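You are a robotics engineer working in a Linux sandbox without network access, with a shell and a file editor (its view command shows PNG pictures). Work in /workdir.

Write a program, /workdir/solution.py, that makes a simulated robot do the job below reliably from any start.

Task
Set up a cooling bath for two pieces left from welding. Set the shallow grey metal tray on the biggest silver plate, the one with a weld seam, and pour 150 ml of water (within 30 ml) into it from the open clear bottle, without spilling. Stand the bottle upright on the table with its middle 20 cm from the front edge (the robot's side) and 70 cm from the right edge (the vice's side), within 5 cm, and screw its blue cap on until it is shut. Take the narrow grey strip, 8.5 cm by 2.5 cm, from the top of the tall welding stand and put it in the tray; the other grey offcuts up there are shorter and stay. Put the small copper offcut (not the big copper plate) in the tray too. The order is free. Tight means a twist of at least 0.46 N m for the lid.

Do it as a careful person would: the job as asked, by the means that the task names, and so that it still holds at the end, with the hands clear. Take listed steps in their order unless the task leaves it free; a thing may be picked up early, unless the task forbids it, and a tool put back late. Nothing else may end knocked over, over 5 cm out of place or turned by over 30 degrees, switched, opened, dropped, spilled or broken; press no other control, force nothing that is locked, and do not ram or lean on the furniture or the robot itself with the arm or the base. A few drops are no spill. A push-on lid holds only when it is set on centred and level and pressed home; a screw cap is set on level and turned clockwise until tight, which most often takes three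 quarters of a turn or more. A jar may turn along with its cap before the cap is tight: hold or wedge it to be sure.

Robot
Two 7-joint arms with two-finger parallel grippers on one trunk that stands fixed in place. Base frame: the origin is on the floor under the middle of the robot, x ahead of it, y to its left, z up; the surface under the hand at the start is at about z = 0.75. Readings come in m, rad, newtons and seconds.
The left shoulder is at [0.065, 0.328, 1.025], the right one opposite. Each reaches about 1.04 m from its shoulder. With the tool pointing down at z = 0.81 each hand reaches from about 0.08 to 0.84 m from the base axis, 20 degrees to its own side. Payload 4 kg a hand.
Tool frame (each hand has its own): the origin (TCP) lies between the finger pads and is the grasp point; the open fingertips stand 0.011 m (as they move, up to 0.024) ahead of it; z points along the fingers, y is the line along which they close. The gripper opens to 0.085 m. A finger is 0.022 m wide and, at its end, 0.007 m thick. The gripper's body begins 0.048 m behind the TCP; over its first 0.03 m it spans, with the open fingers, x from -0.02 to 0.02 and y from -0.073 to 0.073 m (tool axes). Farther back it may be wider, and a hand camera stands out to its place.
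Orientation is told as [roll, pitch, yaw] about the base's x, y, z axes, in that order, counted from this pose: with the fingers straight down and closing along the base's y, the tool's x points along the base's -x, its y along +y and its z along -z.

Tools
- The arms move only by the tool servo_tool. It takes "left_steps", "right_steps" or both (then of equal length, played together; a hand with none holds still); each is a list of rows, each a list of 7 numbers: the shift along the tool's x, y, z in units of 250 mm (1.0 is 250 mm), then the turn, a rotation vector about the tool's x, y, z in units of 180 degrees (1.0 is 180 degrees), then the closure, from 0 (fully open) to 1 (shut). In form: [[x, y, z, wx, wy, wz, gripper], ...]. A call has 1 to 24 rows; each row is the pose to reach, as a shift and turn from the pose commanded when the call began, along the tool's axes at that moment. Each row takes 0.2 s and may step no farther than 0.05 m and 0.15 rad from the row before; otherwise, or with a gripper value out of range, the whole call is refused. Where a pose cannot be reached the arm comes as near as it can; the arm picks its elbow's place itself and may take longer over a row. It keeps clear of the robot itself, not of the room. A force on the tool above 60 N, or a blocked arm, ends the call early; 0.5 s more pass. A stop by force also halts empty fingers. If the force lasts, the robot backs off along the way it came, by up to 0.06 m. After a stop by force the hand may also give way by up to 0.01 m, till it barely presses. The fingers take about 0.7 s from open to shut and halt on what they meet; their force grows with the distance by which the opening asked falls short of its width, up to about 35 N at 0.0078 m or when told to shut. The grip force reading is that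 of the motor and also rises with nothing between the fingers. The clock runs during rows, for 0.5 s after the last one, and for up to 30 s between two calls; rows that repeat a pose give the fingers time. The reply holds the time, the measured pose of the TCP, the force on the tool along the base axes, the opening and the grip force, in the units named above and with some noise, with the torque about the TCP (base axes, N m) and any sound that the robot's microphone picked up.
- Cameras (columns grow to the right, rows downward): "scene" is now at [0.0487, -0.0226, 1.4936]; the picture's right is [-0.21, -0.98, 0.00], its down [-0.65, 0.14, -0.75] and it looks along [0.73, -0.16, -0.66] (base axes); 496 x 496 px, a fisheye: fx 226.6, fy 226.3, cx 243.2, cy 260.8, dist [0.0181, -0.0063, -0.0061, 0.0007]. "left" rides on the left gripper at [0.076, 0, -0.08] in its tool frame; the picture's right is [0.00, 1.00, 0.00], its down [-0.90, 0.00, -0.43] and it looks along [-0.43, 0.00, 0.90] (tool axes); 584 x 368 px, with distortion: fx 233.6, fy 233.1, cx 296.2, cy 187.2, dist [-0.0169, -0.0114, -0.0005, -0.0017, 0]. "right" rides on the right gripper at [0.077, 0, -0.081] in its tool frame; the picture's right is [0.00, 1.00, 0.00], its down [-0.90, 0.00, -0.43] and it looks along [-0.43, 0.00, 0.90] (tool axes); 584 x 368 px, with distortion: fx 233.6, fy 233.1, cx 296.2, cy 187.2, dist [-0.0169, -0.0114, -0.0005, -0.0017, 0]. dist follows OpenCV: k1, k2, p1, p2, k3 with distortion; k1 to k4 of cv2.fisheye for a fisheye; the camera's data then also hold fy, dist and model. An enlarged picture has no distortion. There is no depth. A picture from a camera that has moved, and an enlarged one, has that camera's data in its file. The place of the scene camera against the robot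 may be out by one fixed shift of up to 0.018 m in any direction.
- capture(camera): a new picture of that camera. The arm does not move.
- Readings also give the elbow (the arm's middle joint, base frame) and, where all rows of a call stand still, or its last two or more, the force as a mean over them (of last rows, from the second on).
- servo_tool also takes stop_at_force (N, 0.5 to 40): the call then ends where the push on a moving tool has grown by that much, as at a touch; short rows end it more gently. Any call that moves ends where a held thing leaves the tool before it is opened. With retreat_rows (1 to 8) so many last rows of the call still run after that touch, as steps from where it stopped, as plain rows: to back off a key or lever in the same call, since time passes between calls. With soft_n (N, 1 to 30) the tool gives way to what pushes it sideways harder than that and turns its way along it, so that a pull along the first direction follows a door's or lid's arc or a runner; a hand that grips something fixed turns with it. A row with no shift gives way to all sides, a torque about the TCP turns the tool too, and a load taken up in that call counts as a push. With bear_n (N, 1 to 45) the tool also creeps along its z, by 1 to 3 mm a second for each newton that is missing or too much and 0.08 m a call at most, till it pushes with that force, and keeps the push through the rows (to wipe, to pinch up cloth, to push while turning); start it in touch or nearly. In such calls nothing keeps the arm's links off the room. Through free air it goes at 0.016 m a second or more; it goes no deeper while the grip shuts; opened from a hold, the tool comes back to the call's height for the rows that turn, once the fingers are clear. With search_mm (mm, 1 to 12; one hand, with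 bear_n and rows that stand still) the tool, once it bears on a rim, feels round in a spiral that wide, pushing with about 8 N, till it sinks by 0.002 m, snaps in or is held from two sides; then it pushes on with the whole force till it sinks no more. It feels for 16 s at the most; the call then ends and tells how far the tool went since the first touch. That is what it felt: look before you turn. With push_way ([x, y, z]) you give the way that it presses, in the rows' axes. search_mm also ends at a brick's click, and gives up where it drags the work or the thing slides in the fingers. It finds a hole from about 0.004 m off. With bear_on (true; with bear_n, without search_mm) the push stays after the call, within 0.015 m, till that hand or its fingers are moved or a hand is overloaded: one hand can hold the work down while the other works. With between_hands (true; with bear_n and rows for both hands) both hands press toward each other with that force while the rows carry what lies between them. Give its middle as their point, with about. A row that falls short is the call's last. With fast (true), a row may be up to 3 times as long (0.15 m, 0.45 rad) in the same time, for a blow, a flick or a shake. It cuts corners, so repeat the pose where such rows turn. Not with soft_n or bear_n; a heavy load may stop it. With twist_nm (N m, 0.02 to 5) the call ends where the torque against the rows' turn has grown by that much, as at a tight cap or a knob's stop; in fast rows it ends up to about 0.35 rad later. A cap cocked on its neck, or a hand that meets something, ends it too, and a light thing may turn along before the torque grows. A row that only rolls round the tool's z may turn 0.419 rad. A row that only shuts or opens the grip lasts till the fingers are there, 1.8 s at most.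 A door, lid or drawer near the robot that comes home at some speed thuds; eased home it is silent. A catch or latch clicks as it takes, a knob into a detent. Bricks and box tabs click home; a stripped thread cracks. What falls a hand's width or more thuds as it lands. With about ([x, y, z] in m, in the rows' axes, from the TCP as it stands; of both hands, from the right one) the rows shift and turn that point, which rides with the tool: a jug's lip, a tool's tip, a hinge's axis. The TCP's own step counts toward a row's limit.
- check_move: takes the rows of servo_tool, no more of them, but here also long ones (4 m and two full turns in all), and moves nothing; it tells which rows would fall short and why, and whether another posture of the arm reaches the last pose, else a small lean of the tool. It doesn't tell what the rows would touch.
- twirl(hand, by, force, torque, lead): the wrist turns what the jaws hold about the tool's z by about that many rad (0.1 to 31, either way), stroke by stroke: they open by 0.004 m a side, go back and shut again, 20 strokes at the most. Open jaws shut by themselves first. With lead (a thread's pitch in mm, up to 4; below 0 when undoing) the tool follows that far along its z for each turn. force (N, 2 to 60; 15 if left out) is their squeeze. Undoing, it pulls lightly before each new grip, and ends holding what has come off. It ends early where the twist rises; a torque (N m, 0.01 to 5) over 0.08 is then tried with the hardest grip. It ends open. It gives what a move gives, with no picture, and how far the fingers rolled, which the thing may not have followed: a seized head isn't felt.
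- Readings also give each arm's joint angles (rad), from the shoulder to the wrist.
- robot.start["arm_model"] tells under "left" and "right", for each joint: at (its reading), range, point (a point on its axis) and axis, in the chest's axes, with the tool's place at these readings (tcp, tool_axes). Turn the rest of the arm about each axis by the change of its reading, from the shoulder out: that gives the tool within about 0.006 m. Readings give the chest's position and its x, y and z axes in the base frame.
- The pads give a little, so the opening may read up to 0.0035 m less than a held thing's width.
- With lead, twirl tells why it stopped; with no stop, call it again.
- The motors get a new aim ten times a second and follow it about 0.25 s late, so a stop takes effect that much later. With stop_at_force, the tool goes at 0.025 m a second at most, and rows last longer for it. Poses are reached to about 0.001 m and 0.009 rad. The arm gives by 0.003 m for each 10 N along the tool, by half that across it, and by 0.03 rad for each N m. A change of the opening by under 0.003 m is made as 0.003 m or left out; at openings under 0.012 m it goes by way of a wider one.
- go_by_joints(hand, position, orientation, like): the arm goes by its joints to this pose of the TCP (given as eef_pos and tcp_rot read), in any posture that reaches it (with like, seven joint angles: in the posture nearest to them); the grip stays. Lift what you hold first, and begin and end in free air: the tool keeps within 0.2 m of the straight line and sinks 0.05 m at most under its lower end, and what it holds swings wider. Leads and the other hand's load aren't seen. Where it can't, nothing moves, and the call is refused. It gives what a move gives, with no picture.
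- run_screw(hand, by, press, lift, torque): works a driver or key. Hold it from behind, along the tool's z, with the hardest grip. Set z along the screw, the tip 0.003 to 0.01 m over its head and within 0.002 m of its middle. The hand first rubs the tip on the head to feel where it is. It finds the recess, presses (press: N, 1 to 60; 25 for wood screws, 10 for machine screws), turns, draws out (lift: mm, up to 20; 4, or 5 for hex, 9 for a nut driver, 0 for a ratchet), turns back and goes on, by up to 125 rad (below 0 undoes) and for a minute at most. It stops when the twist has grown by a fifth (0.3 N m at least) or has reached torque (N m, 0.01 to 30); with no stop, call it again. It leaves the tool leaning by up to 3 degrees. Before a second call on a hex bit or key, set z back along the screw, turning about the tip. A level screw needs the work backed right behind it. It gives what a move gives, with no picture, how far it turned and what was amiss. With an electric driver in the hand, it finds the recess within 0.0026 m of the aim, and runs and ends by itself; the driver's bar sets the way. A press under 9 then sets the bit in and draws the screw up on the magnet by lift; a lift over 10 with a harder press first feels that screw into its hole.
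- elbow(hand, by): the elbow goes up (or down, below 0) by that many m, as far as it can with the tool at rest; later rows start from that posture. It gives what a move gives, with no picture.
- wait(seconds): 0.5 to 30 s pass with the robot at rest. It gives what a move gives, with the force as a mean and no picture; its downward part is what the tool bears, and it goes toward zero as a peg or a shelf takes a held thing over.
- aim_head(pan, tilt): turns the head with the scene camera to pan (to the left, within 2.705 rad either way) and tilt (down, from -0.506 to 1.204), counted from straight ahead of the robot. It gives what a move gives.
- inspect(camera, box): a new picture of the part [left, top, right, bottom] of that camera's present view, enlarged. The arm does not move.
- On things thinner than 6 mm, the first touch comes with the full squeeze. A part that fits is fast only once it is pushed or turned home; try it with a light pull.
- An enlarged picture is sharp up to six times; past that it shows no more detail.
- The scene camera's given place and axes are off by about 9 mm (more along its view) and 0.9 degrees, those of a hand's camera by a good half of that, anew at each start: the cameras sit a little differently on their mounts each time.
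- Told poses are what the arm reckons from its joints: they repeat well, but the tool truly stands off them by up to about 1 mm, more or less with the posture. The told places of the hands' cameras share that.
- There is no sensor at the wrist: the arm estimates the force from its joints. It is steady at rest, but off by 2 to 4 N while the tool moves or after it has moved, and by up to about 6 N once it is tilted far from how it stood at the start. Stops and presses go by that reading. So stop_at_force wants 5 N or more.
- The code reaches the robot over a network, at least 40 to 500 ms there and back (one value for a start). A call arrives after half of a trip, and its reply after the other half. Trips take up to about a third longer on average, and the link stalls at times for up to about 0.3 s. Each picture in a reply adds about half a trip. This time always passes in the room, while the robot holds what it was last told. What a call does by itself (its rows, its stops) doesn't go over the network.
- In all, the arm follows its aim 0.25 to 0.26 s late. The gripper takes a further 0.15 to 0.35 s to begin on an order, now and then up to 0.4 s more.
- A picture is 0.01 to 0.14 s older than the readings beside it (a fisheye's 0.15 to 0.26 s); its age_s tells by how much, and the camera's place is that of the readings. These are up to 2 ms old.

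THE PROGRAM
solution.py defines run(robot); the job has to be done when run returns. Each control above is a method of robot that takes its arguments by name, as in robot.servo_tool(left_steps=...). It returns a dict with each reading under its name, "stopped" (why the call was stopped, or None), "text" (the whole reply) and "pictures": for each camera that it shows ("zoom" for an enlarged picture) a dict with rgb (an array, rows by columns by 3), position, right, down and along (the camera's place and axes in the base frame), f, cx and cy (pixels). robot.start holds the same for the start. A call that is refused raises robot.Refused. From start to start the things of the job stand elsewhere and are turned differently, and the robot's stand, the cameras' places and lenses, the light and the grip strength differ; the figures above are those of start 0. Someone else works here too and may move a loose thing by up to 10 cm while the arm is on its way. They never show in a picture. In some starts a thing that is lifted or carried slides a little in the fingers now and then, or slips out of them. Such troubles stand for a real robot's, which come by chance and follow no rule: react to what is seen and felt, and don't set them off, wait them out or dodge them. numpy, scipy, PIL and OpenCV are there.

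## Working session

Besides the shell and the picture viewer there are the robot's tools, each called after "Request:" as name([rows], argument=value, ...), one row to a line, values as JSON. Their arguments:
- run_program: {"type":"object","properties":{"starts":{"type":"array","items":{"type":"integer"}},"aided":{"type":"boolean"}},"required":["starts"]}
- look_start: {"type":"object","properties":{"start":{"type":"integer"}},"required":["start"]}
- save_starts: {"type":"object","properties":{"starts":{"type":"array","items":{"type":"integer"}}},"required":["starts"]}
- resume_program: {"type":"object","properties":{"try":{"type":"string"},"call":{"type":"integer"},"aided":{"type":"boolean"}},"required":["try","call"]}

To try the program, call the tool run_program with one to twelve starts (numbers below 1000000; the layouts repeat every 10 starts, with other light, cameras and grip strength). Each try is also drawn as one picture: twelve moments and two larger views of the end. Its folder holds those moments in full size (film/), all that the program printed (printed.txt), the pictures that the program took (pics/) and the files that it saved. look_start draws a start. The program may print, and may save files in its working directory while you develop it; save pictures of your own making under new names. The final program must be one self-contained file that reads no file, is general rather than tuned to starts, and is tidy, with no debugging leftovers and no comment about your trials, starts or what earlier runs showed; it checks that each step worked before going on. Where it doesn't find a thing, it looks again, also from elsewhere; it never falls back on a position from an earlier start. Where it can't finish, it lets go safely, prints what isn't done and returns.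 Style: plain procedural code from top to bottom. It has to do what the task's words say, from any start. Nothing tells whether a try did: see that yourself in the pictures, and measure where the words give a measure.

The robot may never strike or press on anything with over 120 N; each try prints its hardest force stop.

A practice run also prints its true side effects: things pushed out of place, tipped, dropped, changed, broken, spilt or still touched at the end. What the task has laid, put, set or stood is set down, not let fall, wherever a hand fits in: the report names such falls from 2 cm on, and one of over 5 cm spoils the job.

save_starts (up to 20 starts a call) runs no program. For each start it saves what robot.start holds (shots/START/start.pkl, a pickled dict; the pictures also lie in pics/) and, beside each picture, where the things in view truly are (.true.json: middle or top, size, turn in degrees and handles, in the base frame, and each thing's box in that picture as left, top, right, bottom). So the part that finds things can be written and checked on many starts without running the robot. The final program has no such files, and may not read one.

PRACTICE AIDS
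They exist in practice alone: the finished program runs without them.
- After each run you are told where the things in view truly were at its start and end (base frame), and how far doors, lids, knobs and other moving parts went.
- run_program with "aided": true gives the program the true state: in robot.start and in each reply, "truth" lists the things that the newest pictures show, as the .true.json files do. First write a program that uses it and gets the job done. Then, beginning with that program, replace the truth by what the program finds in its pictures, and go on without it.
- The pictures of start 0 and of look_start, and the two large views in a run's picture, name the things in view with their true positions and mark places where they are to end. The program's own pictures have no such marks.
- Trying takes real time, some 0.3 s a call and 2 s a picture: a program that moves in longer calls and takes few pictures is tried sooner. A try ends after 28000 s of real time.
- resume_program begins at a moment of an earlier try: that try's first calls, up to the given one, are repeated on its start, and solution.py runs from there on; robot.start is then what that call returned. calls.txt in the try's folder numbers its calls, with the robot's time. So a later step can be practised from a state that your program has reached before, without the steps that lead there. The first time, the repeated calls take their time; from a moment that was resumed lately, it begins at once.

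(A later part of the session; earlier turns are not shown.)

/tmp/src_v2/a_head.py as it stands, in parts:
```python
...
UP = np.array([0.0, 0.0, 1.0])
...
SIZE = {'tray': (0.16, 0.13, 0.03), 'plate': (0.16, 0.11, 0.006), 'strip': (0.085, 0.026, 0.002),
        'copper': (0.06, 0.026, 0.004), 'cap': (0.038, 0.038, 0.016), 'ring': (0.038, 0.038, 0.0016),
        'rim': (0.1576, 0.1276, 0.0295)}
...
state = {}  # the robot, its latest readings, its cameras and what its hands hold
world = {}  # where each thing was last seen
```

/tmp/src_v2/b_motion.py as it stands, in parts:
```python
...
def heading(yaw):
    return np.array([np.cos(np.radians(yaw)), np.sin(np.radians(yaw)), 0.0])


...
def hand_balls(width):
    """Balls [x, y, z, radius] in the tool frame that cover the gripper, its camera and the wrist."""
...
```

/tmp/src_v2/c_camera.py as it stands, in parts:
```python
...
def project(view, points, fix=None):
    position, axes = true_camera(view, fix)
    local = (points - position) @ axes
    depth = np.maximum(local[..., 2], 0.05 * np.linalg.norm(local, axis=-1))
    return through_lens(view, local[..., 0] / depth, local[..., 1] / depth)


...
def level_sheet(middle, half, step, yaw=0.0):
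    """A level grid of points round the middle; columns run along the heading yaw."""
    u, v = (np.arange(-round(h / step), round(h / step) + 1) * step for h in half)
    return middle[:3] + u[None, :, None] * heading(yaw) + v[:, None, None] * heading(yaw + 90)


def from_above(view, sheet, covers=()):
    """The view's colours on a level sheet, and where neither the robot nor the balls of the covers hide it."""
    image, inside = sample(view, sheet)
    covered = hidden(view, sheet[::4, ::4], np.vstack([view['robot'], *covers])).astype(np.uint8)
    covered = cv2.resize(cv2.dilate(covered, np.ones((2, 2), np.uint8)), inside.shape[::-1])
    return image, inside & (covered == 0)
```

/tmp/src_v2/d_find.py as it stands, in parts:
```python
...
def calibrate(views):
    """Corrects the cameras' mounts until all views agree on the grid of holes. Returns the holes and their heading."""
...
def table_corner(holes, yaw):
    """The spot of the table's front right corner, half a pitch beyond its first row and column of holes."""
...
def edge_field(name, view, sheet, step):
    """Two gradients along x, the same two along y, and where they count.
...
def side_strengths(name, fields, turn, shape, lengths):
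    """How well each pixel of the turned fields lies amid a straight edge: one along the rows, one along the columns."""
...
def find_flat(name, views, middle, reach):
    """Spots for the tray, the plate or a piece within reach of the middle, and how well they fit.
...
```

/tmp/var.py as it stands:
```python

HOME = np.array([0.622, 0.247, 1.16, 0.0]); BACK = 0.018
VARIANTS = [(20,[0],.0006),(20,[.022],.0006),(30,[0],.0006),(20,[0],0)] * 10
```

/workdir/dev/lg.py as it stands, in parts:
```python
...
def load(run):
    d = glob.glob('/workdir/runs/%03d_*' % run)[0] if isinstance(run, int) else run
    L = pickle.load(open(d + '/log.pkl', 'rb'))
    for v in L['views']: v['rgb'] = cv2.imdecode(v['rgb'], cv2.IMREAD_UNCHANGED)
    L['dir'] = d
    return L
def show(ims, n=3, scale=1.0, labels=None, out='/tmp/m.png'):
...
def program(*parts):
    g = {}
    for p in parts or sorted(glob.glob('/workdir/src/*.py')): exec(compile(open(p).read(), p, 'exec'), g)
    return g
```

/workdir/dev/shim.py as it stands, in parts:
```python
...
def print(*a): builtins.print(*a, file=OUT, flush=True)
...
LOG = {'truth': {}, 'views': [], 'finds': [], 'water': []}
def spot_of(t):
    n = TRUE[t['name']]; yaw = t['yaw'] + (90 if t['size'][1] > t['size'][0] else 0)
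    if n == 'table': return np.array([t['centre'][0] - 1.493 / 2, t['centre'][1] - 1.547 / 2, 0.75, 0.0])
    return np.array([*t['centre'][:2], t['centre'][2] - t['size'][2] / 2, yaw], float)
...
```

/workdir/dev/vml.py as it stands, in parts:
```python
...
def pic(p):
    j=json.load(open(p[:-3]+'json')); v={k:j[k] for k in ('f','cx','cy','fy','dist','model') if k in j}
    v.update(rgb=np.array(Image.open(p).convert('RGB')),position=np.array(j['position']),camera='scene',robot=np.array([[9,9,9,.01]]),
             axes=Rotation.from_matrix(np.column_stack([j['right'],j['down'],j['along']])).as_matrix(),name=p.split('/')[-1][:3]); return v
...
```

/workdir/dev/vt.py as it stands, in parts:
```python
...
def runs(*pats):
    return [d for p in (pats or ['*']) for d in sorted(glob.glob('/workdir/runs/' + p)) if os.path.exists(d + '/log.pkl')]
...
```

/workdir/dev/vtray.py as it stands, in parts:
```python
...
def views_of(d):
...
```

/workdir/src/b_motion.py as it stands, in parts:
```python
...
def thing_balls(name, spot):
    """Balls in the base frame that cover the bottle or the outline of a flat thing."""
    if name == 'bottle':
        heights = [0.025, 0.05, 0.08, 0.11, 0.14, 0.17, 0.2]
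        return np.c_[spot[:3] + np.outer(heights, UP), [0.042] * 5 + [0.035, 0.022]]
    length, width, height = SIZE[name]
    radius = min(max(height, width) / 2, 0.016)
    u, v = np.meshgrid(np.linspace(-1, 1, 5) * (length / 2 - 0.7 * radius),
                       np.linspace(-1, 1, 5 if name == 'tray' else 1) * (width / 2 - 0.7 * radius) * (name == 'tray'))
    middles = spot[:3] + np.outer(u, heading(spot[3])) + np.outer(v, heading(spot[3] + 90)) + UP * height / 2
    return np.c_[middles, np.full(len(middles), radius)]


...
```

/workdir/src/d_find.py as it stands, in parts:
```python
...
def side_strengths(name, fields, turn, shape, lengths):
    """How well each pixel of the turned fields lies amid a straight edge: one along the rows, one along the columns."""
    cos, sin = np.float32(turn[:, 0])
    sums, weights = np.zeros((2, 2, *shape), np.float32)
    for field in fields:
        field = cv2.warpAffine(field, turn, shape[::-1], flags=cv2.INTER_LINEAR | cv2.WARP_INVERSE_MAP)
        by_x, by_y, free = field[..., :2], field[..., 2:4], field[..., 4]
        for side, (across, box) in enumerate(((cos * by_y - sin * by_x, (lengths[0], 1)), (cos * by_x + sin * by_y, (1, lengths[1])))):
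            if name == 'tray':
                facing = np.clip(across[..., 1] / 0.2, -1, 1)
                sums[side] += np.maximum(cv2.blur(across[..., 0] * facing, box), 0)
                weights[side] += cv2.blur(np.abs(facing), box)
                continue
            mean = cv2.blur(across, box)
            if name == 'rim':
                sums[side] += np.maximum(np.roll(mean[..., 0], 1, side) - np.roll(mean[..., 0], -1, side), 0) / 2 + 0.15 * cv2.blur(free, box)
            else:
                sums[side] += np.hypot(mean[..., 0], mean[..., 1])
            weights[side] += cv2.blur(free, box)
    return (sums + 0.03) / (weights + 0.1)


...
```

View /tmp/m.png

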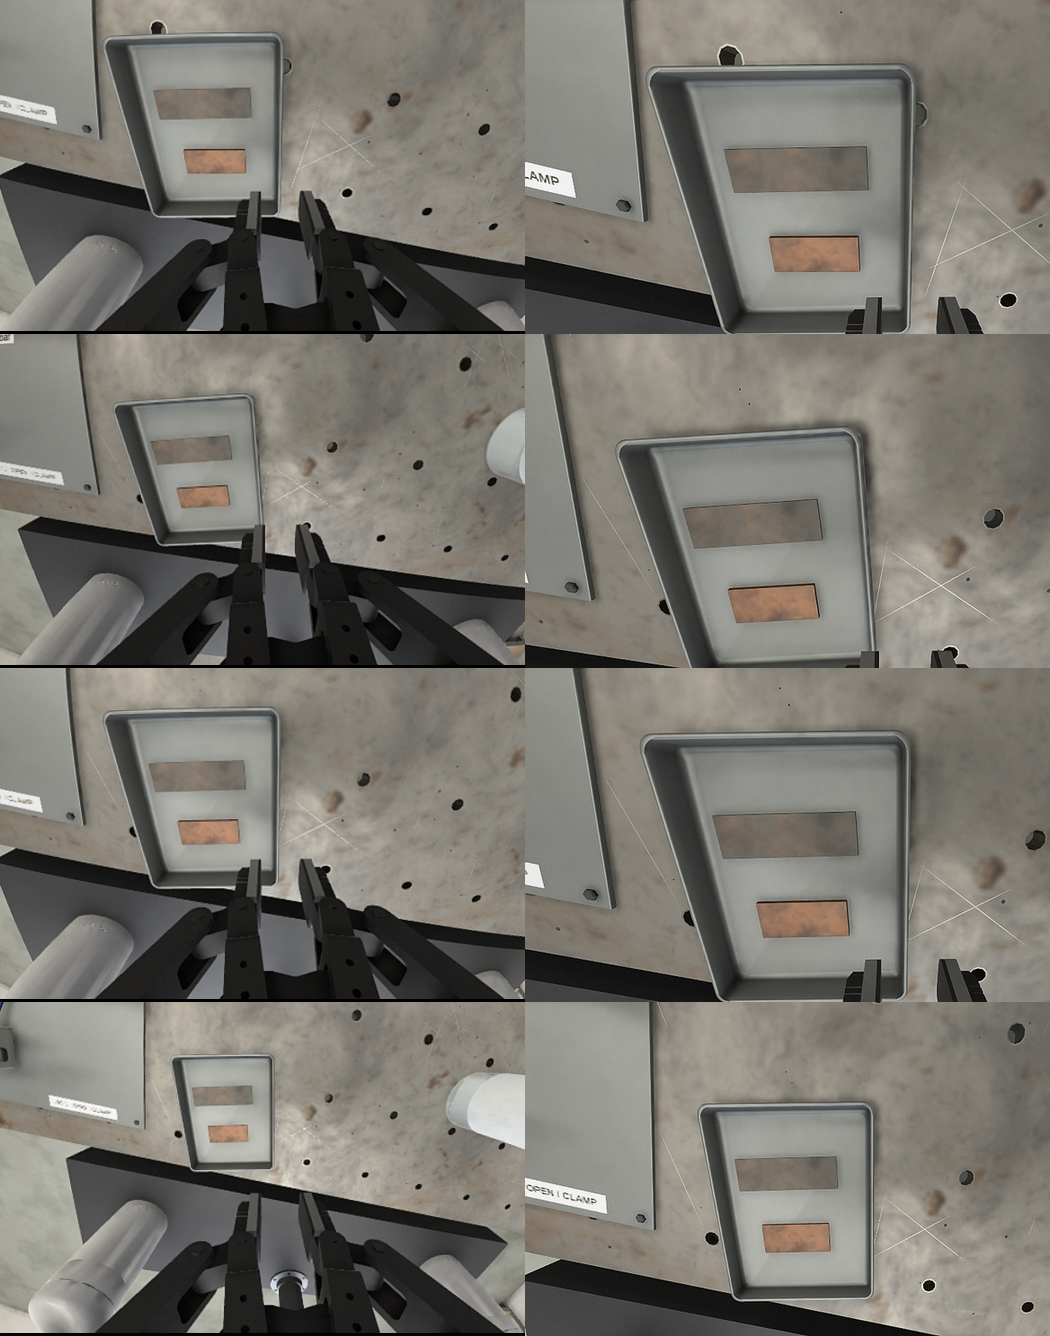

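```bash
cd /workdir; export OMP_NUM_THREADS=1; cat > /tmp/t1.py <<'E'
import sys; sys.path.insert(0,'/workdir/dev')
from vtray import *
d='/workdir/runs/033_start5433'
V=views_of(d)
first=[v for k,v in V.items() if 0<k<33]
for c in ('left','right'):
    v=pic(d+'/pics/000_%s.png'%c); v['camera']=c
    R=v['axes']@np.array([[0,1,0],[-.9026,0,-.4305],[-.4305,0,.9026]]); P=v['position']-R@[.076,0,-.08]
    balls=hand_balls(.085); balls[:,:3]=P+balls[:,:3]@R.T; v['robot']=balls; first.append(v)
world['table']=table_corner(*calibrate(first)); print(world['table'], {k:np.round(v*1000,1) for k,v in state['mount fix'].items()})
pickle.dump((state['mount fix'],world['table']),open('/tmp/fix5433.pkl','wb'))
ims=[]
for k,spot in ((160,[.284,.214,.75,15]),(161,[.284,.214,.75,15]),(188,[.298,.196,.75,12]),(191,[.298,.196,.75,12])):
    v=V[k]; im=v['rgb'].copy(); spot=np.array(spot,float)
    c=np.array([spot[:3]+a*.0788*heading(spot[3])+b*.0638*heading(spot[3]+90)+.0295*UP for a,b in ((1,1),(1,-1),(-1,-1),(-1,1))])
    cv2.polylines(im,[project(v,c).round().astype(np.int32)],True,(255,0,0),1); ims.append(im)
    sheet=level_sheet(spot[:3]+.03*UP,(.14,.14),.001); i,f=from_above(v,sheet); i[~f]*=[1,.5,.5]; ims.append(i[::-1])
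show(ims,4,.7)
E
python /tmp/t1.py
```

```text
[ 0.19743169 -0.94612605  0.75       -0.07984608] {'left': array([ 2.4,  5.5,  0.2, -1.6,  9.5,  1.4]), 'right': array([-7.6,  1.2, -9.4, -5.8,  2. ,  9. ]), 'scene': array([-3. ,  8.2, -2.4,  1.7,  4.1,  4.2])}
```

View /tmp/m.png

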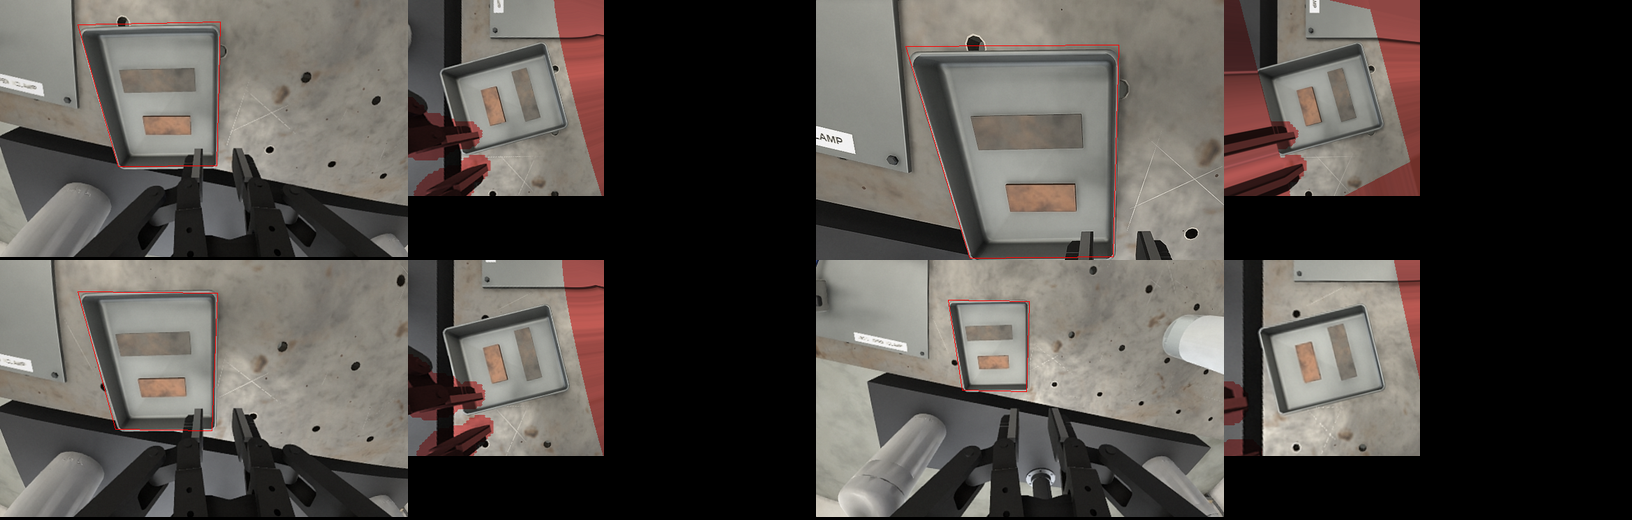

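```bash
cd /workdir; cat dev/shim.py; cat dev/test_place.py | head -60
```

```text
# ======== development only
import pickle, builtins, traceback, time
OUT = open('log.txt', 'w')
def print(*a): builtins.print(*a, file=OUT, flush=True)
TRUE = {'sample tray': 'tray', 'welded sample plate': 'plate', 'water bottle': 'bottle', 'run-off strip': 'strip', 'copper offcut': 'copper', 'lid': 'cap', 'welding table': 'table'}
LOG = {'truth': {}, 'views': [], 'finds': [], 'water': []}
def spot_of(t):
    n = TRUE[t['name']]; yaw = t['yaw'] + (90 if t['size'][1] > t['size'][0] else 0)
    if n == 'table': return np.array([t['centre'][0] - 1.493 / 2, t['centre'][1] - 1.547 / 2, 0.75, 0.0])
    return np.array([*t['centre'][:2], t['centre'][2] - t['size'][2] / 2, yaw], float)
def note_truth(reply):
    for t in reply.get('truth', []):
        if t['name'] in TRUE:
            n = TRUE[t['name']]; old = LOG['truth'].get(n)
            if old and (np.abs(np.array(old['centre']) - t['centre']).max() > 0.002 or abs(old['tilt'] - t['tilt']) > 1): print('   truth', state.get('now', {}).get('clock'), n, t['centre'], t['yaw'], t['tilt'])
            LOG['truth'][n] = t
_call = call
def call(tool, **a):
    r = _call(tool, **a); note_truth(r); LOG['n'] = LOG.get('n', 0) + 1
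    if 'clock' in r and tool not in ('capture', 'inspect'):
        h = a.get('hand') or ('left' if 'left_steps' in a or tool == 'wait' else 'right')
        ex = [l for l in r['text'].split('\n') if not l.startswith(('left', 'right', 'chest', 'head', 'clock', 'stopped'))]
        print(LOG['n'], r['clock'], tool[:5], h[0], len(a.get(h + '_steps', [])), np.round(present_way(h), 4).tolist()[:3], np.round(present_way(h)[3:], 1), 'w', r[h + '_grip_width'], 'Fz', r[h + '_force'][2], 'q', np.round(r[h + '_joint angles'], 1).tolist(), 'ez', r[h + '_elbow'][2], (r['stopped'] or '')[:75], ex or '')
    return r
_as_view = as_view
def as_view(camera, picture):
    v = _as_view(camera, picture); v['truth'] = dict(LOG['truth']); v['id'] = len(LOG['views']); v['call'] = LOG.get('n', 0)
    v['tool'] = {h: pose(h) for h in HANDS}; v['width'] = {h: opening(h) for h in HANDS}
    LOG['views'].append(v); return v
def traced(name, result=False):
    f = globals()[name]
    def g(*a, **k):
        print('>>', name, [x for x in a if isinstance(x, (str, int, float))])
        r = f(*a, **k)
        if result: print('<<', name, np.round(r, 4) if isinstance(r, (float, np.ndarray)) else r)
        return r
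    globals()[name] = g
for _n in ('survey', 'search', 'search_stand', 'search_table', 'fetch_piece', 'move_tray', 'set_tray_down', 'make_room', 'take_bottle', 'stand_bottle', 'grip_anew', 'pour', 'tip_bottle', 'screw_cap_on', 'place_bottle', 'leave_bottle', 'find_dropped', 'unfold', 'set_down_anywhere'):
    if _n in globals(): traced(_n)
for _n in ('lay_in_tray', 'water_level', 'locate_neck', 'fetch_cap', 'seat_cap', 'tighten_cap', 'touch_down', 'table_corner'):
    if _n in globals(): traced(_n, True)
_find = find
def find(name, views, near=None):
    t0 = time.process_time()
    LOG['finds'].append(dict(name=name, views=[v['id'] for v in views], near=None if near is None else near.copy(), world={k: v.copy() for k, v in world.items()},
                             fix={k: v.copy() for k, v in state['mount fix'].items()}, capped=state['capped'], call=LOG.get('n', 0)))
    spot = _find(name, views, near); LOG['finds'][-1]['spot'] = None if spot is None else spot.copy()
    t = LOG['truth'].get(name); err = ''
    if t and spot is not None:
        s = spot_of(t); err = 'err mm %s yaw %.1f' % (np.round((spot[:3] - s[:3]) * 1000, 1), 0 if name in ('cap', 'bottle') else wrap(spot[3] - s[3], 180))
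    print('   find#%d' % (len(LOG['finds']) - 1), name, [(v['camera'][0], v['id']) for v in views][-4:], None if spot is None else np.round(spot, 4).tolist(), err, 'cpu %.1f' % (time.process_time() - t0))
    return spot
_watch = watch_bottle
def watch_bottle():
    _watch(); foot, axis = held_bottle(); t = LOG['truth'].get('bottle')
    print('   neck', np.round(state['neck'] * 1000, 1), 'middle', np.round(foot + 0.109 * axis, 4), 'tilt %.1f' % np.degrees(np.arccos(min(axis[2], 1))), t and ('true', t['centre'], t['tilt']))
_water_line = water_line
def water_line(view, foot, axis, levels):
    r = _water_line(view, foot, axis, levels); LOG['water'].append(dict(view=view['id'], foot=foot, axis=axis, fix=state['mount fix']['left'].copy()))
    print('   line', view['id'], np.round(levels[r.argmax()], 4), np.round(r.max(), 2)); return r
_safely = let_go_safely
def let_go_safely():
    print('!! TROUBLE', traceback.format_exc()); builtins.print('TROUBLE', traceback.format_exc().strip().split('\n')[-1]); _safely()
_run = run
def run(robot):
    note_truth(robot.start)
    try: _run(robot)
    except Exception as e:
        print(traceback.format_exc()); builtins.print('CRASH', repr(e))
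    finally:
        print('END', {k: np.round(v, 4).tolist() for k, v in world.items()})
        for v in LOG['views']: v['rgb'] = cv2.imencode('.png', v['rgb'])[1]
        LOG['fix'] = state['mount fix']
        pickle.dump(LOG, open('log.pkl', 'wb'))


_lay = lay_in_tray
PLACE = {}
traced('drag_out'); traced('drag_move', True)
def lay_in_tray(hand, name):
    if PLACE.get('done'): return _lay(hand, name)
    PLACE['done'] = True; r = PLACE['rng']; grip = present_way(hand); was = world[name].copy()
    glide(hand, raised(grip, 0.05), step=0.01, ease=2)
    hover = raised(drop_way(hand, name, grip)[0], 0.039)
    glide(hand, *way_off_stand(hand, hover), step=0.03, turn=6.0, ease=3)
    if not still_holds(hand, 0.026): return False
    for _ in range(3000):
        x, y, yaw = r.uniform(.27, .49), r.uniform(1.12, 1.25), r.uniform(-20, 110)
        bed = np.r_[on_table(x, y), yaw]; turn = Rotation.from_euler('z', yaw - grip[3], degrees=True)
        way = np.r_[bed[:3] + turn.apply(grip[:3] - was[:3]) + 0.006 * UP, yaw, grip[4]]
        out = raised(drawn_back(way, 0.13), 0.035); ways = spaced([out, raised(way, 0.035), way], .01, 10)
        balls = np.vstack([hand_balls(0.036), state['load'][hand]])
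        if clearance(hand, ways, balls, ('stand', 'strip')).min() < 0.006 or clearance(hand, out, balls, ('strip',))[0] < 0.01: continue
        world[name] = bed
        if not piece_grips(name, 0): break
    else: builtins.print('no place'); world[name] = was; return False
    builtins.print('placed at %.2f %.2f %d' % (x, y, yaw)); world[name] = was
    if carry(hand, out, [out[2], OVER_ALL], 0.026, (*PIECES, 'plate')):
        glide(hand, raised(way, 0.035), way, step=0.01); set_grip(hand, 0.036); glide(hand, raised(way, 0.035), out, step=0.01)
    return False
_fetch = fetch_piece
def fetch_piece(name):
    if name == 'copper' and in_tray('strip'): raise SystemExit
    _fetch(name); builtins.print('fetched', name, np.round(LOG['truth'][name]['centre'], 3), state['now']['clock'])
_run2 = run
def run(robot):
    PLACE.clear(); PLACE['rng'] = np.random.default_rng(int(robot.start['pictures']['scene']['rgb'].sum()))
    try: _run2(robot)
    except SystemExit: pass
def pour(): raise SystemExit
```

```bash
cd /workdir; cat > dev/test_short.py <<'E'


_call2 = call
def call(tool, **a):
    if LOG.get('n', 0) > 185: raise SystemExit
    return _call2(tool, **a)
_run2 = run
def run(robot):
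    try: _run2(robot)
    except SystemExit: pass
def pour(): raise SystemExit
E
cat src/*.py dev/shim.py dev/test_short.py > solution.py; python -m py_compile solution.py
```

```text
(no output)
```

Request:
run_program(starts=[5433], aided=true)

```text
start 5433: the program ran to its end; ended at 224 s after 99 calls; force stops 0; side effects: none; picture: runs/034_start5433/film.png
truly, at the start (base frame, m): sample tray middle [0.284, 0.214, 0.765], turned -165.0 degrees; welded sample plate middle [0.649, -0.229, 0.753], turned 155.0 degrees; water bottle middle [0.408, -0.153, 0.859], turned 16.0 degrees; welding table middle [0.947, -0.176, 0.375], turned -90.0 degrees; run-off strip middle [0.622, 0.247, 1.161], turned -90.0 degrees; copper offcut middle [0.428, 0.072, 0.752], turned 59.0 degrees; stainless shim middle [0.617, 0.325, 1.161], turned -76.0 degrees; air valve middle [0.44, 0.391, 0.814], turned to 0.0 degrees (shut 0.0, open 90.0); steel offcut middle [0.715, 0.257, 1.162], turned -86.0 degrees; jig lever middle [0.33, 0.501, 0.819], turned to 0.0 degrees (shut 0.0, open 90.0); lid middle [0.42, -0.37, 0.758], turned -90.0 degrees; steel offcut middle [0.775, 0.264, 1.161], turned -88.0 degrees; scouring pad middle [0.56, -0.44, 0.761]
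truly, at the end (base frame, m): sample tray middle [0.65, -0.229, 0.771], turned 154.0 degrees; welded sample plate middle [0.649, -0.229, 0.753], turned 155.0 degrees; water bottle middle [0.408, -0.153, 0.859], turned 16.0 degrees; welding table middle [0.947, -0.176, 0.375], turned -90.0 degrees; run-off strip middle [0.677, -0.237, 0.761], turned -26.0 degrees; copper offcut middle [0.625, -0.218, 0.762], turned -26.0 degrees; stainless shim middle [0.617, 0.325, 1.161], turned -76.0 degrees; air valve middle [0.44, 0.391, 0.814], turned to 0.0 degrees (shut 0.0, open 90.0); jig lever middle [0.33, 0.501, 0.819], turned to 0.0 degrees (shut 0.0, open 90.0); lid middle [0.42, -0.37, 0.758], turned -90.0 degrees; steel offcut middle [0.715, 0.257, 1.162], turned -86.0 degrees; scouring pad middle [0.56, -0.44, 0.761]; marker pen middle [0.54, -0.62, 0.759], turned -75.0 degrees; steel block middle [0.66, -0.44, 0.775], turned -85.0 degrees; steel offcut middle [0.775, 0.264, 1.161], turned -88.0 degrees
truly, parts that move: air valve turns from 0 (shut) to 90 (open) degrees: 0 at the start, 0 to 0 on the way, 0 at the end; jig lever turns from 0 (shut) to 90 (open) degrees: 0 at the start, 0 to 0 on the way, 0 at the end; vice screw handle turns from 0 (shut) to 2448 (open) degrees: 0 at the start, 0 to 0 on the way, 0 at the end; vice jaw slides from 0 (shut) to 34 (open) mm: 0 at the start, 0 to 0 on the way, 0 at the end
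```

```bash
cd /workdir; cp /tmp/final_v3.py solution.py; grep -E "find#|>>|<<|truth" runs/034_start5433/log.txt | cut -c1-190 | tail -80
```

```text
>> survey []
>> unfold ['left']
>> unfold ['right']
>> table_corner [np.float64(-0.08516890761372498)]
<< table_corner [ 0.1973 -0.9461  0.75   -0.0852]
   find#0 bottle [('l', 9), ('r', 10), ('r', 11), ('r', 12)] [0.406, -0.1518, 0.75, 0.0] err mm [-2.   1.2  0. ] yaw 0.0 cpu 0.9
   find#1 tray [('l', 9), ('r', 10), ('r', 11), ('r', 12)] [0.2822, 0.2166, 0.75, 15.0] err mm [-1.8  2.6  0. ] yaw 0.0 cpu 8.9
   find#2 plate [('l', 9), ('r', 10), ('r', 11), ('r', 12)] [0.6459, -0.228, 0.75, 154.5] err mm [-3.1  1.   0. ] yaw -0.5 cpu 9.6
   find#3 cap [('l', 9), ('r', 10), ('r', 11), ('r', 12)] [0.4175, -0.3683, 0.75, 0.0] err mm [-2.5  1.7  0. ] yaw 0.0 cpu 0.9
   find#4 copper [('l', 9), ('r', 10), ('r', 11), ('r', 12)] [0.4255, 0.0743, 0.75, 149.0] err mm [-2.5  2.3  0. ] yaw 0.0 cpu 19.8
>> fetch_piece ['strip']
>> search ['strip']
>> search_stand []
   find#5 strip [('l', 13), ('l', 14)] [0.6202, 0.2462, 1.16, -1.0] err mm [-1.8 -0.8 -0. ] yaw -1.0 cpu 0.6
   find#6 bottle [('s', 15)] [0.4058, -0.152, 0.75, 0.0] err mm [-2.2  1.   0. ] yaw 0.0 cpu 0.0
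   find#7 tray [('s', 16)] [0.2807, 0.2183, 0.75, 15.0] err mm [-3.3  4.3  0. ] yaw 0.0 cpu 0.3
   find#8 strip [('l', 17), ('l', 18)] [0.6202, 0.2457, 1.16, -1.0] err mm [-1.8 -1.3 -0. ] yaw -1.0 cpu 0.8
>> touch_down ['left']
<< touch_down -0.001
>> lay_in_tray ['left', 'strip']
   truth 115.0 strip [0.622, 0.246, 1.211] -90.0 0
   find#9 bottle [('s', 19)] [0.4058, -0.152, 0.75, 0.0] err mm [-2.2  1.   0. ] yaw 0.0 cpu 0.0
   truth 121.3 strip [0.476, 0.157, 0.826] 7.0 4
   truth 122.7 strip [0.473, 0.156, 0.792] 16.0 4
   truth 126.2 strip [0.309, 0.226, 0.792] 16.0 3
   find#10 tray [('l', 20), ('s', 21)] [0.2826, 0.2157, 0.75, 15.75] err mm [-1.4  1.7  0. ] yaw 0.8 cpu 0.4
   truth 128.8 strip [0.309, 0.225, 0.767] 16.0 3
>> touch_down ['left']
   truth 131.4 strip [0.309, 0.226, 0.755] 16.0 0
<< touch_down 0.0009
<< lay_in_tray True
   find#11 strip [('l', 22), ('l', 23)] [0.3094, 0.2254, 0.753, 105.0] err mm [ 0.4 -0.6 -1. ] yaw 0.0 cpu 0.9
>> fetch_piece ['copper']
   find#12 bottle [('s', 24)] [0.4058, -0.152, 0.75, 0.0] err mm [-2.2  1.   0. ] yaw 0.0 cpu 0.1
   find#13 tray [('s', 25)] [0.2807, 0.2183, 0.75, 15.0] err mm [-3.3  4.3  0. ] yaw 0.0 cpu 0.3
   find#14 copper [('r', 26), ('r', 27)] [0.4238, 0.0724, 0.75, 149.0] err mm [-4.2  0.4  0. ] yaw 0.0 cpu 1.0
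>> touch_down ['right']
<< touch_down -0.0017
>> lay_in_tray ['right', 'copper']
   truth 161.2 copper [0.427, 0.071, 0.791] 59.0 0
   find#15 bottle [('s', 28)] [0.4058, -0.152, 0.75, 0.0] err mm [-2.2  1.   0. ] yaw 0.0 cpu 0.0
   truth 165.8 copper [0.257, 0.207, 0.793] 15.0 0
   find#16 tray [('r', 29), ('s', 30)] [0.2803, 0.2161, 0.75, 15.0] err mm [-3.7  2.1  0. ] yaw 0.0 cpu 0.5
   truth 168.4 copper [0.257, 0.206, 0.769] 15.0 0
>> touch_down ['right']
   truth 171.4 copper [0.257, 0.206, 0.756] 15.0 0
<< touch_down 0.0011
<< lay_in_tray True
   find#17 copper [('r', 31), ('r', 32)] [0.2528, 0.2083, 0.753, 105.0] err mm [-4.2  2.3 -1. ] yaw 0.0 cpu 0.8
>> move_tray []
   find#18 bottle [('s', 33)] [0.4058, -0.152, 0.75, 0.0] err mm [-2.2  1.   0. ] yaw 0.0 cpu 0.0
   find#19 plate [('s', 34)] [0.645, -0.2275, 0.75, 154.5] err mm [-4.   1.5  0. ] yaw -0.5 cpu 0.3
   find#20 tray [('r', 35), ('r', 36)] [0.2808, 0.2133, 0.75, 15.0] err mm [-3.2 -0.7  0. ] yaw 0.0 cpu 0.5
>> set_tray_down ['right', 270]
   truth 200.1 tray [0.284, 0.214, 0.799] -165.0 1
   truth 200.1 strip [0.309, 0.225, 0.789] 15.0 1
   truth 200.1 copper [0.257, 0.206, 0.79] 14.0 1
   find#21 bottle [('s', 37)] [0.4055, -0.152, 0.75, 0.0] err mm [-2.5  1.   0. ] yaw 0.0 cpu 0.0
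   truth 206.3 tray [0.549, -0.017, 0.799] 169.0 1
   truth 206.3 strip [0.577, -0.018, 0.789] -11.0 1
   truth 206.3 copper [0.522, -0.013, 0.79] -11.0 1
   truth 210.6 tray [0.649, -0.229, 0.799] 155.0 1
   truth 210.6 strip [0.675, -0.237, 0.789] -25.0 1
   truth 210.6 copper [0.624, -0.218, 0.79] -26.0 1
   truth 211.8 tray [0.649, -0.229, 0.785] 154.0 1
   truth 211.8 strip [0.675, -0.237, 0.775] -26.0 1
   truth 211.8 copper [0.624, -0.218, 0.776] -26.0 1
>> touch_down ['right']
   truth 214.9 tray [0.65, -0.23, 0.771] 154.0 0
   truth 214.9 strip [0.677, -0.237, 0.761] -26.0 0
   truth 214.9 copper [0.625, -0.218, 0.762] -26.0 0
<< touch_down 0.0013
   find#22 tray [('r', 38), ('r', 39)] [0.646, -0.2284, 0.756, 154.5] err mm [-4.   0.6  0. ] yaw 0.5 cpu 0.6
   find#23 plate [('s', 40)] None  cpu 0.3
>> move_tray []
```

```bash
cd /workdir; export OMP_NUM_THREADS=1; python dev/replay.py tray '034*'; cat > /tmp/t2.py <<'E'
import sys; sys.path.insert(0,'/workdir/dev')
from vtray import *
L=load('/workdir/runs/034_start5433'); f=L['finds'][20]; state['mount fix']=f['fix']; world.update(f['world'])
print({k:np.round(v*1000,1) for k,v in f['fix'].items()})
V=views_of('/workdir/runs/033_start5433')
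def sides(name,views,spot,step):
    length,width,height=SIZE[name]
    sheet=level_sheet(spot[:3]+height*UP,(.13,.13),step)
    fields=[edge_field(name,v,sheet,step) for v in views]
    yaw=spot[3]; axes=np.array([heading(yaw)[:2],heading(yaw+90)[:2]]); size=np.array(sheet.shape[1::-1])
    turn=np.c_[axes.T,(size-1)/2-axes.T@(size-1)/2]
    S=side_strengths(name,fields,turn,tuple(size[::-1]),[int(.45*s/step)*2+1 for s in (length,width)]); c=(size[0]-1)//2
    for lab,prof,h in (('W',S[0][:,c],width/2),('L',S[1][c,:],length/2)):
        for sg in (-1,1):
            k=c+sg*int(round(h/step)); print('  ',name,lab,sg,'%.1f'%((k-c)*step*1000),np.round(prof[k-4:k+5],2))
for lab,vs,spot in (('log',[L['views'][i] for i in f['views']],[.281,.2133,.75,15]),('160',[V[160],V[161]],[.281,.2133,.75,15]),('188',[V[188],V[189]],[.298,.194,.75,12]),('191',[V[191],V[192]],[.297,.198,.75,12])):
    spot=np.array(spot,float); print(lab,[(np.round(s,3).tolist(),round(f,2)) for s,f in sorted(find_flat('tray',vs,spot,(.125,.125)),key=lambda o:-o[1])[:2]])
    sides('tray',vs,spot,.003); sides('rim',vs,spot,.001)
E
python /tmp/t2.py
```

```text
034_start5433 #7t/s 0.51(0.25) e5.4 #10t/ls 0.49(0.30) e2.2 #13t/s 0.52(0.31) e5.4 #16t/rs 0.49(0.29) e4.3 #20t/rr 0.50(0.32) e3.2 #22t/rr 0.57(0.37) e4.1
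{'left': array([ 2.6,  5.6,  0.2, -1.5,  9.3,  1.5]), 'right': array([-7.8,  1.3, -9.5, -5.8,  2.3,  9.3]), 'scene': array([-3. ,  8.2, -2.4,  1.6,  4.1,  4.3])}
log [([0.348, 0.232, 0.75, 15.0], np.float64(0.36)), ([0.281, 0.211, 0.75, 12.0], np.float64(0.32))]
   tray W -1 -66.0 [0.03 0.03 0.04 0.16 0.08 0.18 0.25 0.11 0.13]
   tray W 1 66.0 [0.28 0.71 0.91 0.89 0.75 0.55 0.01 0.01 0.01]
   tray L -1 -81.0 [0.06 0.07 0.24 0.12 0.3  0.65 0.66 0.6  0.49]
   tray L 1 81.0 [0.04 0.08 0.46 0.41 0.02 0.04 0.02 0.01 0.01]
   rim W -1 -64.0 [0.18 0.18 0.16 0.16 0.51 0.72 0.22 0.16 0.16]
   rim W 1 64.0 [0.16 0.16 0.23 0.62 0.81 0.32 0.16 0.16 0.17]
   rim L -1 -79.0 [0.17 0.17 0.17 0.18 0.75 1.11 0.71 0.3  0.16]
   rim L 1 79.0 [0.16 0.16 0.36 0.81 0.39 0.16 0.16 0.22 0.26]
160 [([0.271, 0.195, 0.75, 105.0], np.float64(0.36)), ([0.347, 0.233, 0.75, 18.0], np.float64(0.32))]
   tray W -1 -66.0 [0.02 0.03 0.05 0.15 0.06 0.19 0.19 0.08 0.13]
   tray W 1 66.0 [0.27 0.74 0.92 0.89 0.75 0.55 0.01 0.01 0.01]
   tray L -1 -81.0 [0.06 0.06 0.19 0.1  0.29 0.6  0.65 0.62 0.47]
   tray L 1 81.0 [0.04 0.08 0.46 0.39 0.02 0.03 0.02 0.02 0.01]
   rim W -1 -64.0 [0.17 0.2  0.16 0.16 0.61 0.68 0.18 0.16 0.16]
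   rim W 1 64.0 [0.16 0.16 0.24 0.63 0.82 0.3  0.16 0.16 0.16]
   rim L -1 -79.0 [0.17 0.17 0.17 0.26 0.86 0.96 0.62 0.35 0.16]
   rim L 1 79.0 [0.16 0.16 0.38 0.81 0.35 0.16 0.16 0.24 0.26]
188 [([0.366, 0.211, 0.75, 14.25], np.float64(0.36)), ([0.298, 0.193, 0.75, 12.0], np.float64(0.35))]
   tray W -1 -66.0 [0.03 0.03 0.03 0.08 0.11 0.16 0.17 0.1  0.15]
   tray W 1 66.0 [0.32 0.65 0.83 0.87 0.8  0.66 0.17 0.01 0.01]
   tray L -1 -81.0 [0.08 0.06 0.05 0.07 0.19 0.67 0.7  0.6  0.45]
   tray L 1 81.0 [0.07 0.12 0.35 0.33 0.06 0.02 0.02 0.02 0.02]
   rim W -1 -64.0 [0.21 0.16 0.16 0.16 0.17 0.22 0.16 0.16 0.16]
   rim W 1 64.0 [0.16 0.23 0.42 0.45 0.33 0.18 0.16 0.16 0.16]
   rim L -1 -79.0 [0.17 0.17 0.17 0.41 0.86 0.96 0.46 0.16 0.16]
   rim L 1 79.0 [0.16 0.16 0.17 0.43 0.35 0.16 0.16 0.16 0.23]
191 [([0.298, 0.194, 0.75, 13.5], np.float64(0.43)), ([0.245, 0.231, 0.75, 90.0], np.float64(0.28))]
   tray W -1 -66.0 [0.03 0.04 0.05 0.09 0.21 0.15 0.15 0.22 0.18]
   tray W 1 66.0 [0.62 0.94 0.9  0.6  0.02 0.01 0.01 0.01 0.01]
   tray L -1 -81.0 [0.01 0.01 0.01 0.03 0.53 0.85 0.89 0.58 0.01]
   tray L 1 81.0 [0.1  0.12 0.2  0.2  0.08 0.07 0.04 0.03 0.03]
   rim W -1 -64.0 [0.16 0.16 0.16 0.16 0.16 0.16 0.16 0.26 0.33]
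   rim W 1 64.0 [0.34 0.33 0.26 0.22 0.21 0.19 0.17 0.16 0.16]
   rim L -1 -79.0 [0.16 0.16 0.17 0.47 0.72 0.52 0.26 0.16 0.16]
   rim L 1 79.0 [0.16 0.16 0.17 0.42 0.34 0.19 0.16 0.16 0.17]
```

```bash
cd /workdir; export OMP_NUM_THREADS=1; nproc; free -g | head -2; cat > dev/tray_set.py <<'E'
"""Collects the logged near finds of the tray, with the truth."""
import sys; sys.path.insert(0,'/workdir/dev')
from vtray import *
out=[]
for d in runs():
    try: L=load(d)
    except Exception: continue
    if 'finds' not in L: continue
    seen={}
    for k,f in enumerate(L['finds']):
        if f['name']!='tray' or f['near'] is None or 'fix' not in f: continue
        views=[L['views'][i] for i in f['views']]; t=views[-1]['truth'].get('tray')
        kind=''.join(v['camera'][0] for v in views)[:3].replace('l','h').replace('r','h')
        if not t or t['tilt']>3 or t['centre'][2]>.775: continue
        key=(kind,round(t['centre'][0],2),round(t['centre'][1],2))
        if key in seen: continue
        seen[key]=1
        vs=[dict({a:b for a,b in v.items() if a not in('truth','tool')},rgb=cv2.imencode('.png',v['rgb'])[1]) for v in views]
        out.append(dict(tag=d.split('/')[-1]+'#%d'%k,kind=kind,views=vs,true=spot_of(t),fix=f['fix'],world=f['world']))
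L=load('/workdir/runs/034_start5433'); f=L['finds'][20]; V=views_of('/workdir/runs/033_start5433')
for ks in ((170,172),(174,175),(180,181),(188,189),(191,192),(198,199),(210,211),(213,214)):
    out.append(dict(tag='hard%d'%ks[0],kind='hard',views=[dict(V[k],rgb=cv2.imencode('.png',V[k]['rgb'])[1]) for k in ks],true=np.array([.300,.194,.75,12.5]),fix=f['fix'],world=f['world']))
pickle.dump(out,open('/tmp/trayset.pkl','wb')); import collections; print(collections.Counter(o['kind'] for o in out))
E
python dev/tray_set.py
```

```text
1
               total        used        free      shared  buff/cache   available
Mem:               3           0           3           0           0           3
Counter({'hh': 66, 's': 59, 'hs': 54, 'hard': 8, 'ssh': 1})
```

```bash
cd /workdir; export OMP_NUM_THREADS=1; cat > dev/tray_eval.py <<'E'
"""Scores of the true tray and of its best rival under source edits."""
import sys, glob, pickle, numpy as np, cv2, time
src=''.join(open(p).read() for p in sorted(glob.glob('/workdir/src/*.py')))
def edit(s,*pairs):
    for a,b in pairs:
        assert s.count(a)==1,a; s=s.replace(a,b)
    return s
SZ=("    length, width, height = SIZE[name]\n    sheet = level_sheet(middle[:3] + height * UP, np.array(reach)","    length, width, height = SIZE['rim' if name == 'tray' else name]\n    sheet = level_sheet(middle[:3] + height * UP, np.array(reach)")
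def MX(n): return ("    return (sums + 0.03) / (weights + 0.1)","    s = (sums + 0.03) / (weights + 0.1)\n    return s if name != 'tray' else np.array([cv2.dilate(s[0], np.ones((3, 1))), cv2.dilate(s[1], np.ones((1, 3)))]) * %s + s * (1 - %s)"%(n,n))
def FA(x): return ("across[..., 1] / 0.2, -1, 1)","across[..., 1] / %s, -1, 1)"%x)
PW=("facing = np.clip(across[..., 1] / 0.2, -1, 1)","facing = np.clip(across[..., 1] / 0.3, -1, 1); facing *= np.abs(facing)")
VAR={'now':[], 'size':[SZ], 'max':[SZ,MX(.6)], 'face':[SZ,PW], 'all':[SZ,PW,MX(.6)]}
exec(open('/tmp/var.py').read()) if glob.glob('/tmp/var.py') else None
D=pickle.load(open('/tmp/trayset.pkl','rb'))
for name in sys.argv[1:]:
    g={}; exec(edit(src,*VAR[name]),g); rng=np.random.default_rng(1); R=[]; t0=time.time()
    for o in D:
        views=[dict(v,rgb=cv2.imdecode(v['rgb'],cv2.IMREAD_UNCHANGED)) for v in o['views']]
        g['world'].clear(); g['world'].update(o['world']); g['state']['mount fix']=o['fix']
        for rep in range(3 if o['kind']=='hard' else 1):
            near=o['true']+np.r_[rng.uniform(-.01,.01,2),0,0]
            opts=g['find_flat']('tray',views,near,(.125,.125))
            ok=lambda s:g['apart'](s,o['true'])<.009 and abs(g['wrap'](s[3]-o['true'][3],180))<4
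            good=max([(f,g['apart'](s,o['true'])) for s,f in opts if ok(s)],default=(0,0))
            R.append((o['kind'],good[0],max([f for s,f in opts if not ok(s)],default=0),good[1],o['tag']))
    print(name,'%.0fs'%(time.time()-t0))
    for kind in ('hh','hs','s','hard'):
        r=np.array([x[1:4] for x in R if x[0]==kind]); 
        print('  %-4s true'%kind,np.round(np.percentile(r[:,0],[0,5,25,50]),2),'rival',np.round(np.percentile(r[:,1],[50,95,100]),2),'err',np.round(np.percentile(r[:,2],[50,95])*1000,1),'lost',int((r[:,0]<=r[:,1]).sum()),'of',len(r),
              [(x[4],round(float(x[1]),2),round(float(x[2]),2)) for x in sorted([x for x in R if x[0]==kind],key=lambda x:x[1]-x[2])[:2]],flush=True)
E
rm -f /tmp/var.py; timeout 570 python dev/tray_eval.py now size max face all
```

```text
now 98s
  hh   true [0.   0.47 0.53 0.56] rival [0.35 0.38 0.41] err [1.9 3.8] lost 1 of 66 [('020_start14#19', 0.0, 0.35), ('020_start16#18', 0.39, 0.31)]
  hs   true [0.44 0.46 0.5  0.56] rival [0.31 0.37 0.39] err [1.2 2.4] lost 0 of 54 [('024_start59#15', 0.46, 0.34), ('029_start84#18', 0.47, 0.34)]
  s    true [0.46 0.48 0.54 0.59] rival [0.28 0.34 0.38] err [1.2 5.2] lost 0 of 59 [('020_start18#7', 0.46, 0.34), ('029_start88#7', 0.48, 0.34)]
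  hard true [0.   0.35 0.36 0.37] rival [0.3  0.37 0.37] err [2.5 4.6] lost 4 of 24 [('hard191', 0.0, 0.32), ('hard170', 0.35, 0.37)]
size 91s
  hh   true [0.41 0.49 0.55 0.58] rival [0.35 0.39 0.4 ] err [2.  3.9] lost 0 of 66 [('020_start16#18', 0.41, 0.31), ('032_start2889#16', 0.44, 0.33)]
  hs   true [0.4  0.49 0.52 0.59] rival [0.32 0.38 0.42] err [1.2 2.4] lost 0 of 54 [('028_start77#27', 0.4, 0.3), ('028_start70#28', 0.53, 0.39)]
  s    true [0.47 0.5  0.55 0.6 ] rival [0.28 0.35 0.41] err [1.2 5.2] lost 0 of 59 [('020_start18#7', 0.53, 0.35), ('024_start59#7', 0.52, 0.32)]
  hard true [0.37 0.37 0.44 0.47] rival [0.3  0.37 0.37] err [2.4 4. ] lost 0 of 24 [('hard170', 0.37, 0.37), ('hard170', 0.38, 0.37)]
max 102s
  hh   true [0.42 0.51 0.57 0.6 ] rival [0.36 0.4  0.41] err [1.9 3.9] lost 0 of 66 [('034_start5433#22', 0.42, 0.35), ('020_start16#18', 0.43, 0.31)]
  hs   true [0.48 0.5  0.53 0.6 ] rival [0.33 0.41 0.44] err [1.2 2.3] lost 0 of 54 [('028_start74#15', 0.53, 0.41), ('029_start84#18', 0.51, 0.37)]
  s    true [0.5  0.54 0.58 0.63] rival [0.3  0.36 0.43] err [1.2 5.2] lost 0 of 59 [('024_start59#7', 0.52, 0.33), ('020_start18#7', 0.57, 0.36)]
  hard true [0.39 0.39 0.5  0.52] rival [0.33 0.38 0.38] err [2.4 4. ] lost 0 of 24 [('hard170', 0.39, 0.38), ('hard174', 0.39, 0.33)]
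face 103s
  hh   true [0.42 0.51 0.57 0.6 ] rival [0.37 0.41 0.42] err [2.  4.1] lost 0 of 66 [('028_start76#23', 0.42, 0.32), ('020_start16#18', 0.42, 0.31)]
  hs   true [0.42 0.5  0.54 0.6 ] rival [0.33 0.4  0.43] err [1.2 2.4] lost 0 of 54 [('028_start77#27', 0.42, 0.32), ('028_start70#28', 0.56, 0.43)]
  s    true [0.52 0.52 0.56 0.6 ] rival [0.29 0.36 0.45] err [1.3 5.2] lost 0 of 59 [('020_start18#7', 0.52, 0.36), ('019_start48#7', 0.55, 0.36)]
  hard true [0.41 0.46 0.48 0.51] rival [0.34 0.39 0.39] err [2.4 4. ] lost 0 of 24 [('hard170', 0.41, 0.34), ('hard180', 0.46, 0.34)]
all 101s
  hh   true [0.43 0.54 0.59 0.62] rival [0.38 0.41 0.43] err [1.9 3.9] lost 0 of 66 [('020_start16#18', 0.43, 0.32), ('028_start73#32', 0.54, 0.41)]
  hs   true [0.49 0.51 0.55 0.61] rival [0.35 0.42 0.44] err [1.3 2.3] lost 0 of 54 [('028_start74#15', 0.54, 0.42), ('029_start84#18', 0.51, 0.37)]
  s    true [0.53 0.54 0.57 0.62] rival [0.31 0.37 0.46] err [1.3 5.2] lost 0 of 59 [('020_start18#7', 0.56, 0.37), ('020_start13#72', 0.65, 0.46)]
  hard true [0.49 0.5  0.53 0.54] rival [0.36 0.4  0.4 ] err [2.5 4. ] lost 0 of 24 [('hard180', 0.51, 0.37), ('hard180', 0.49, 0.35)]
```

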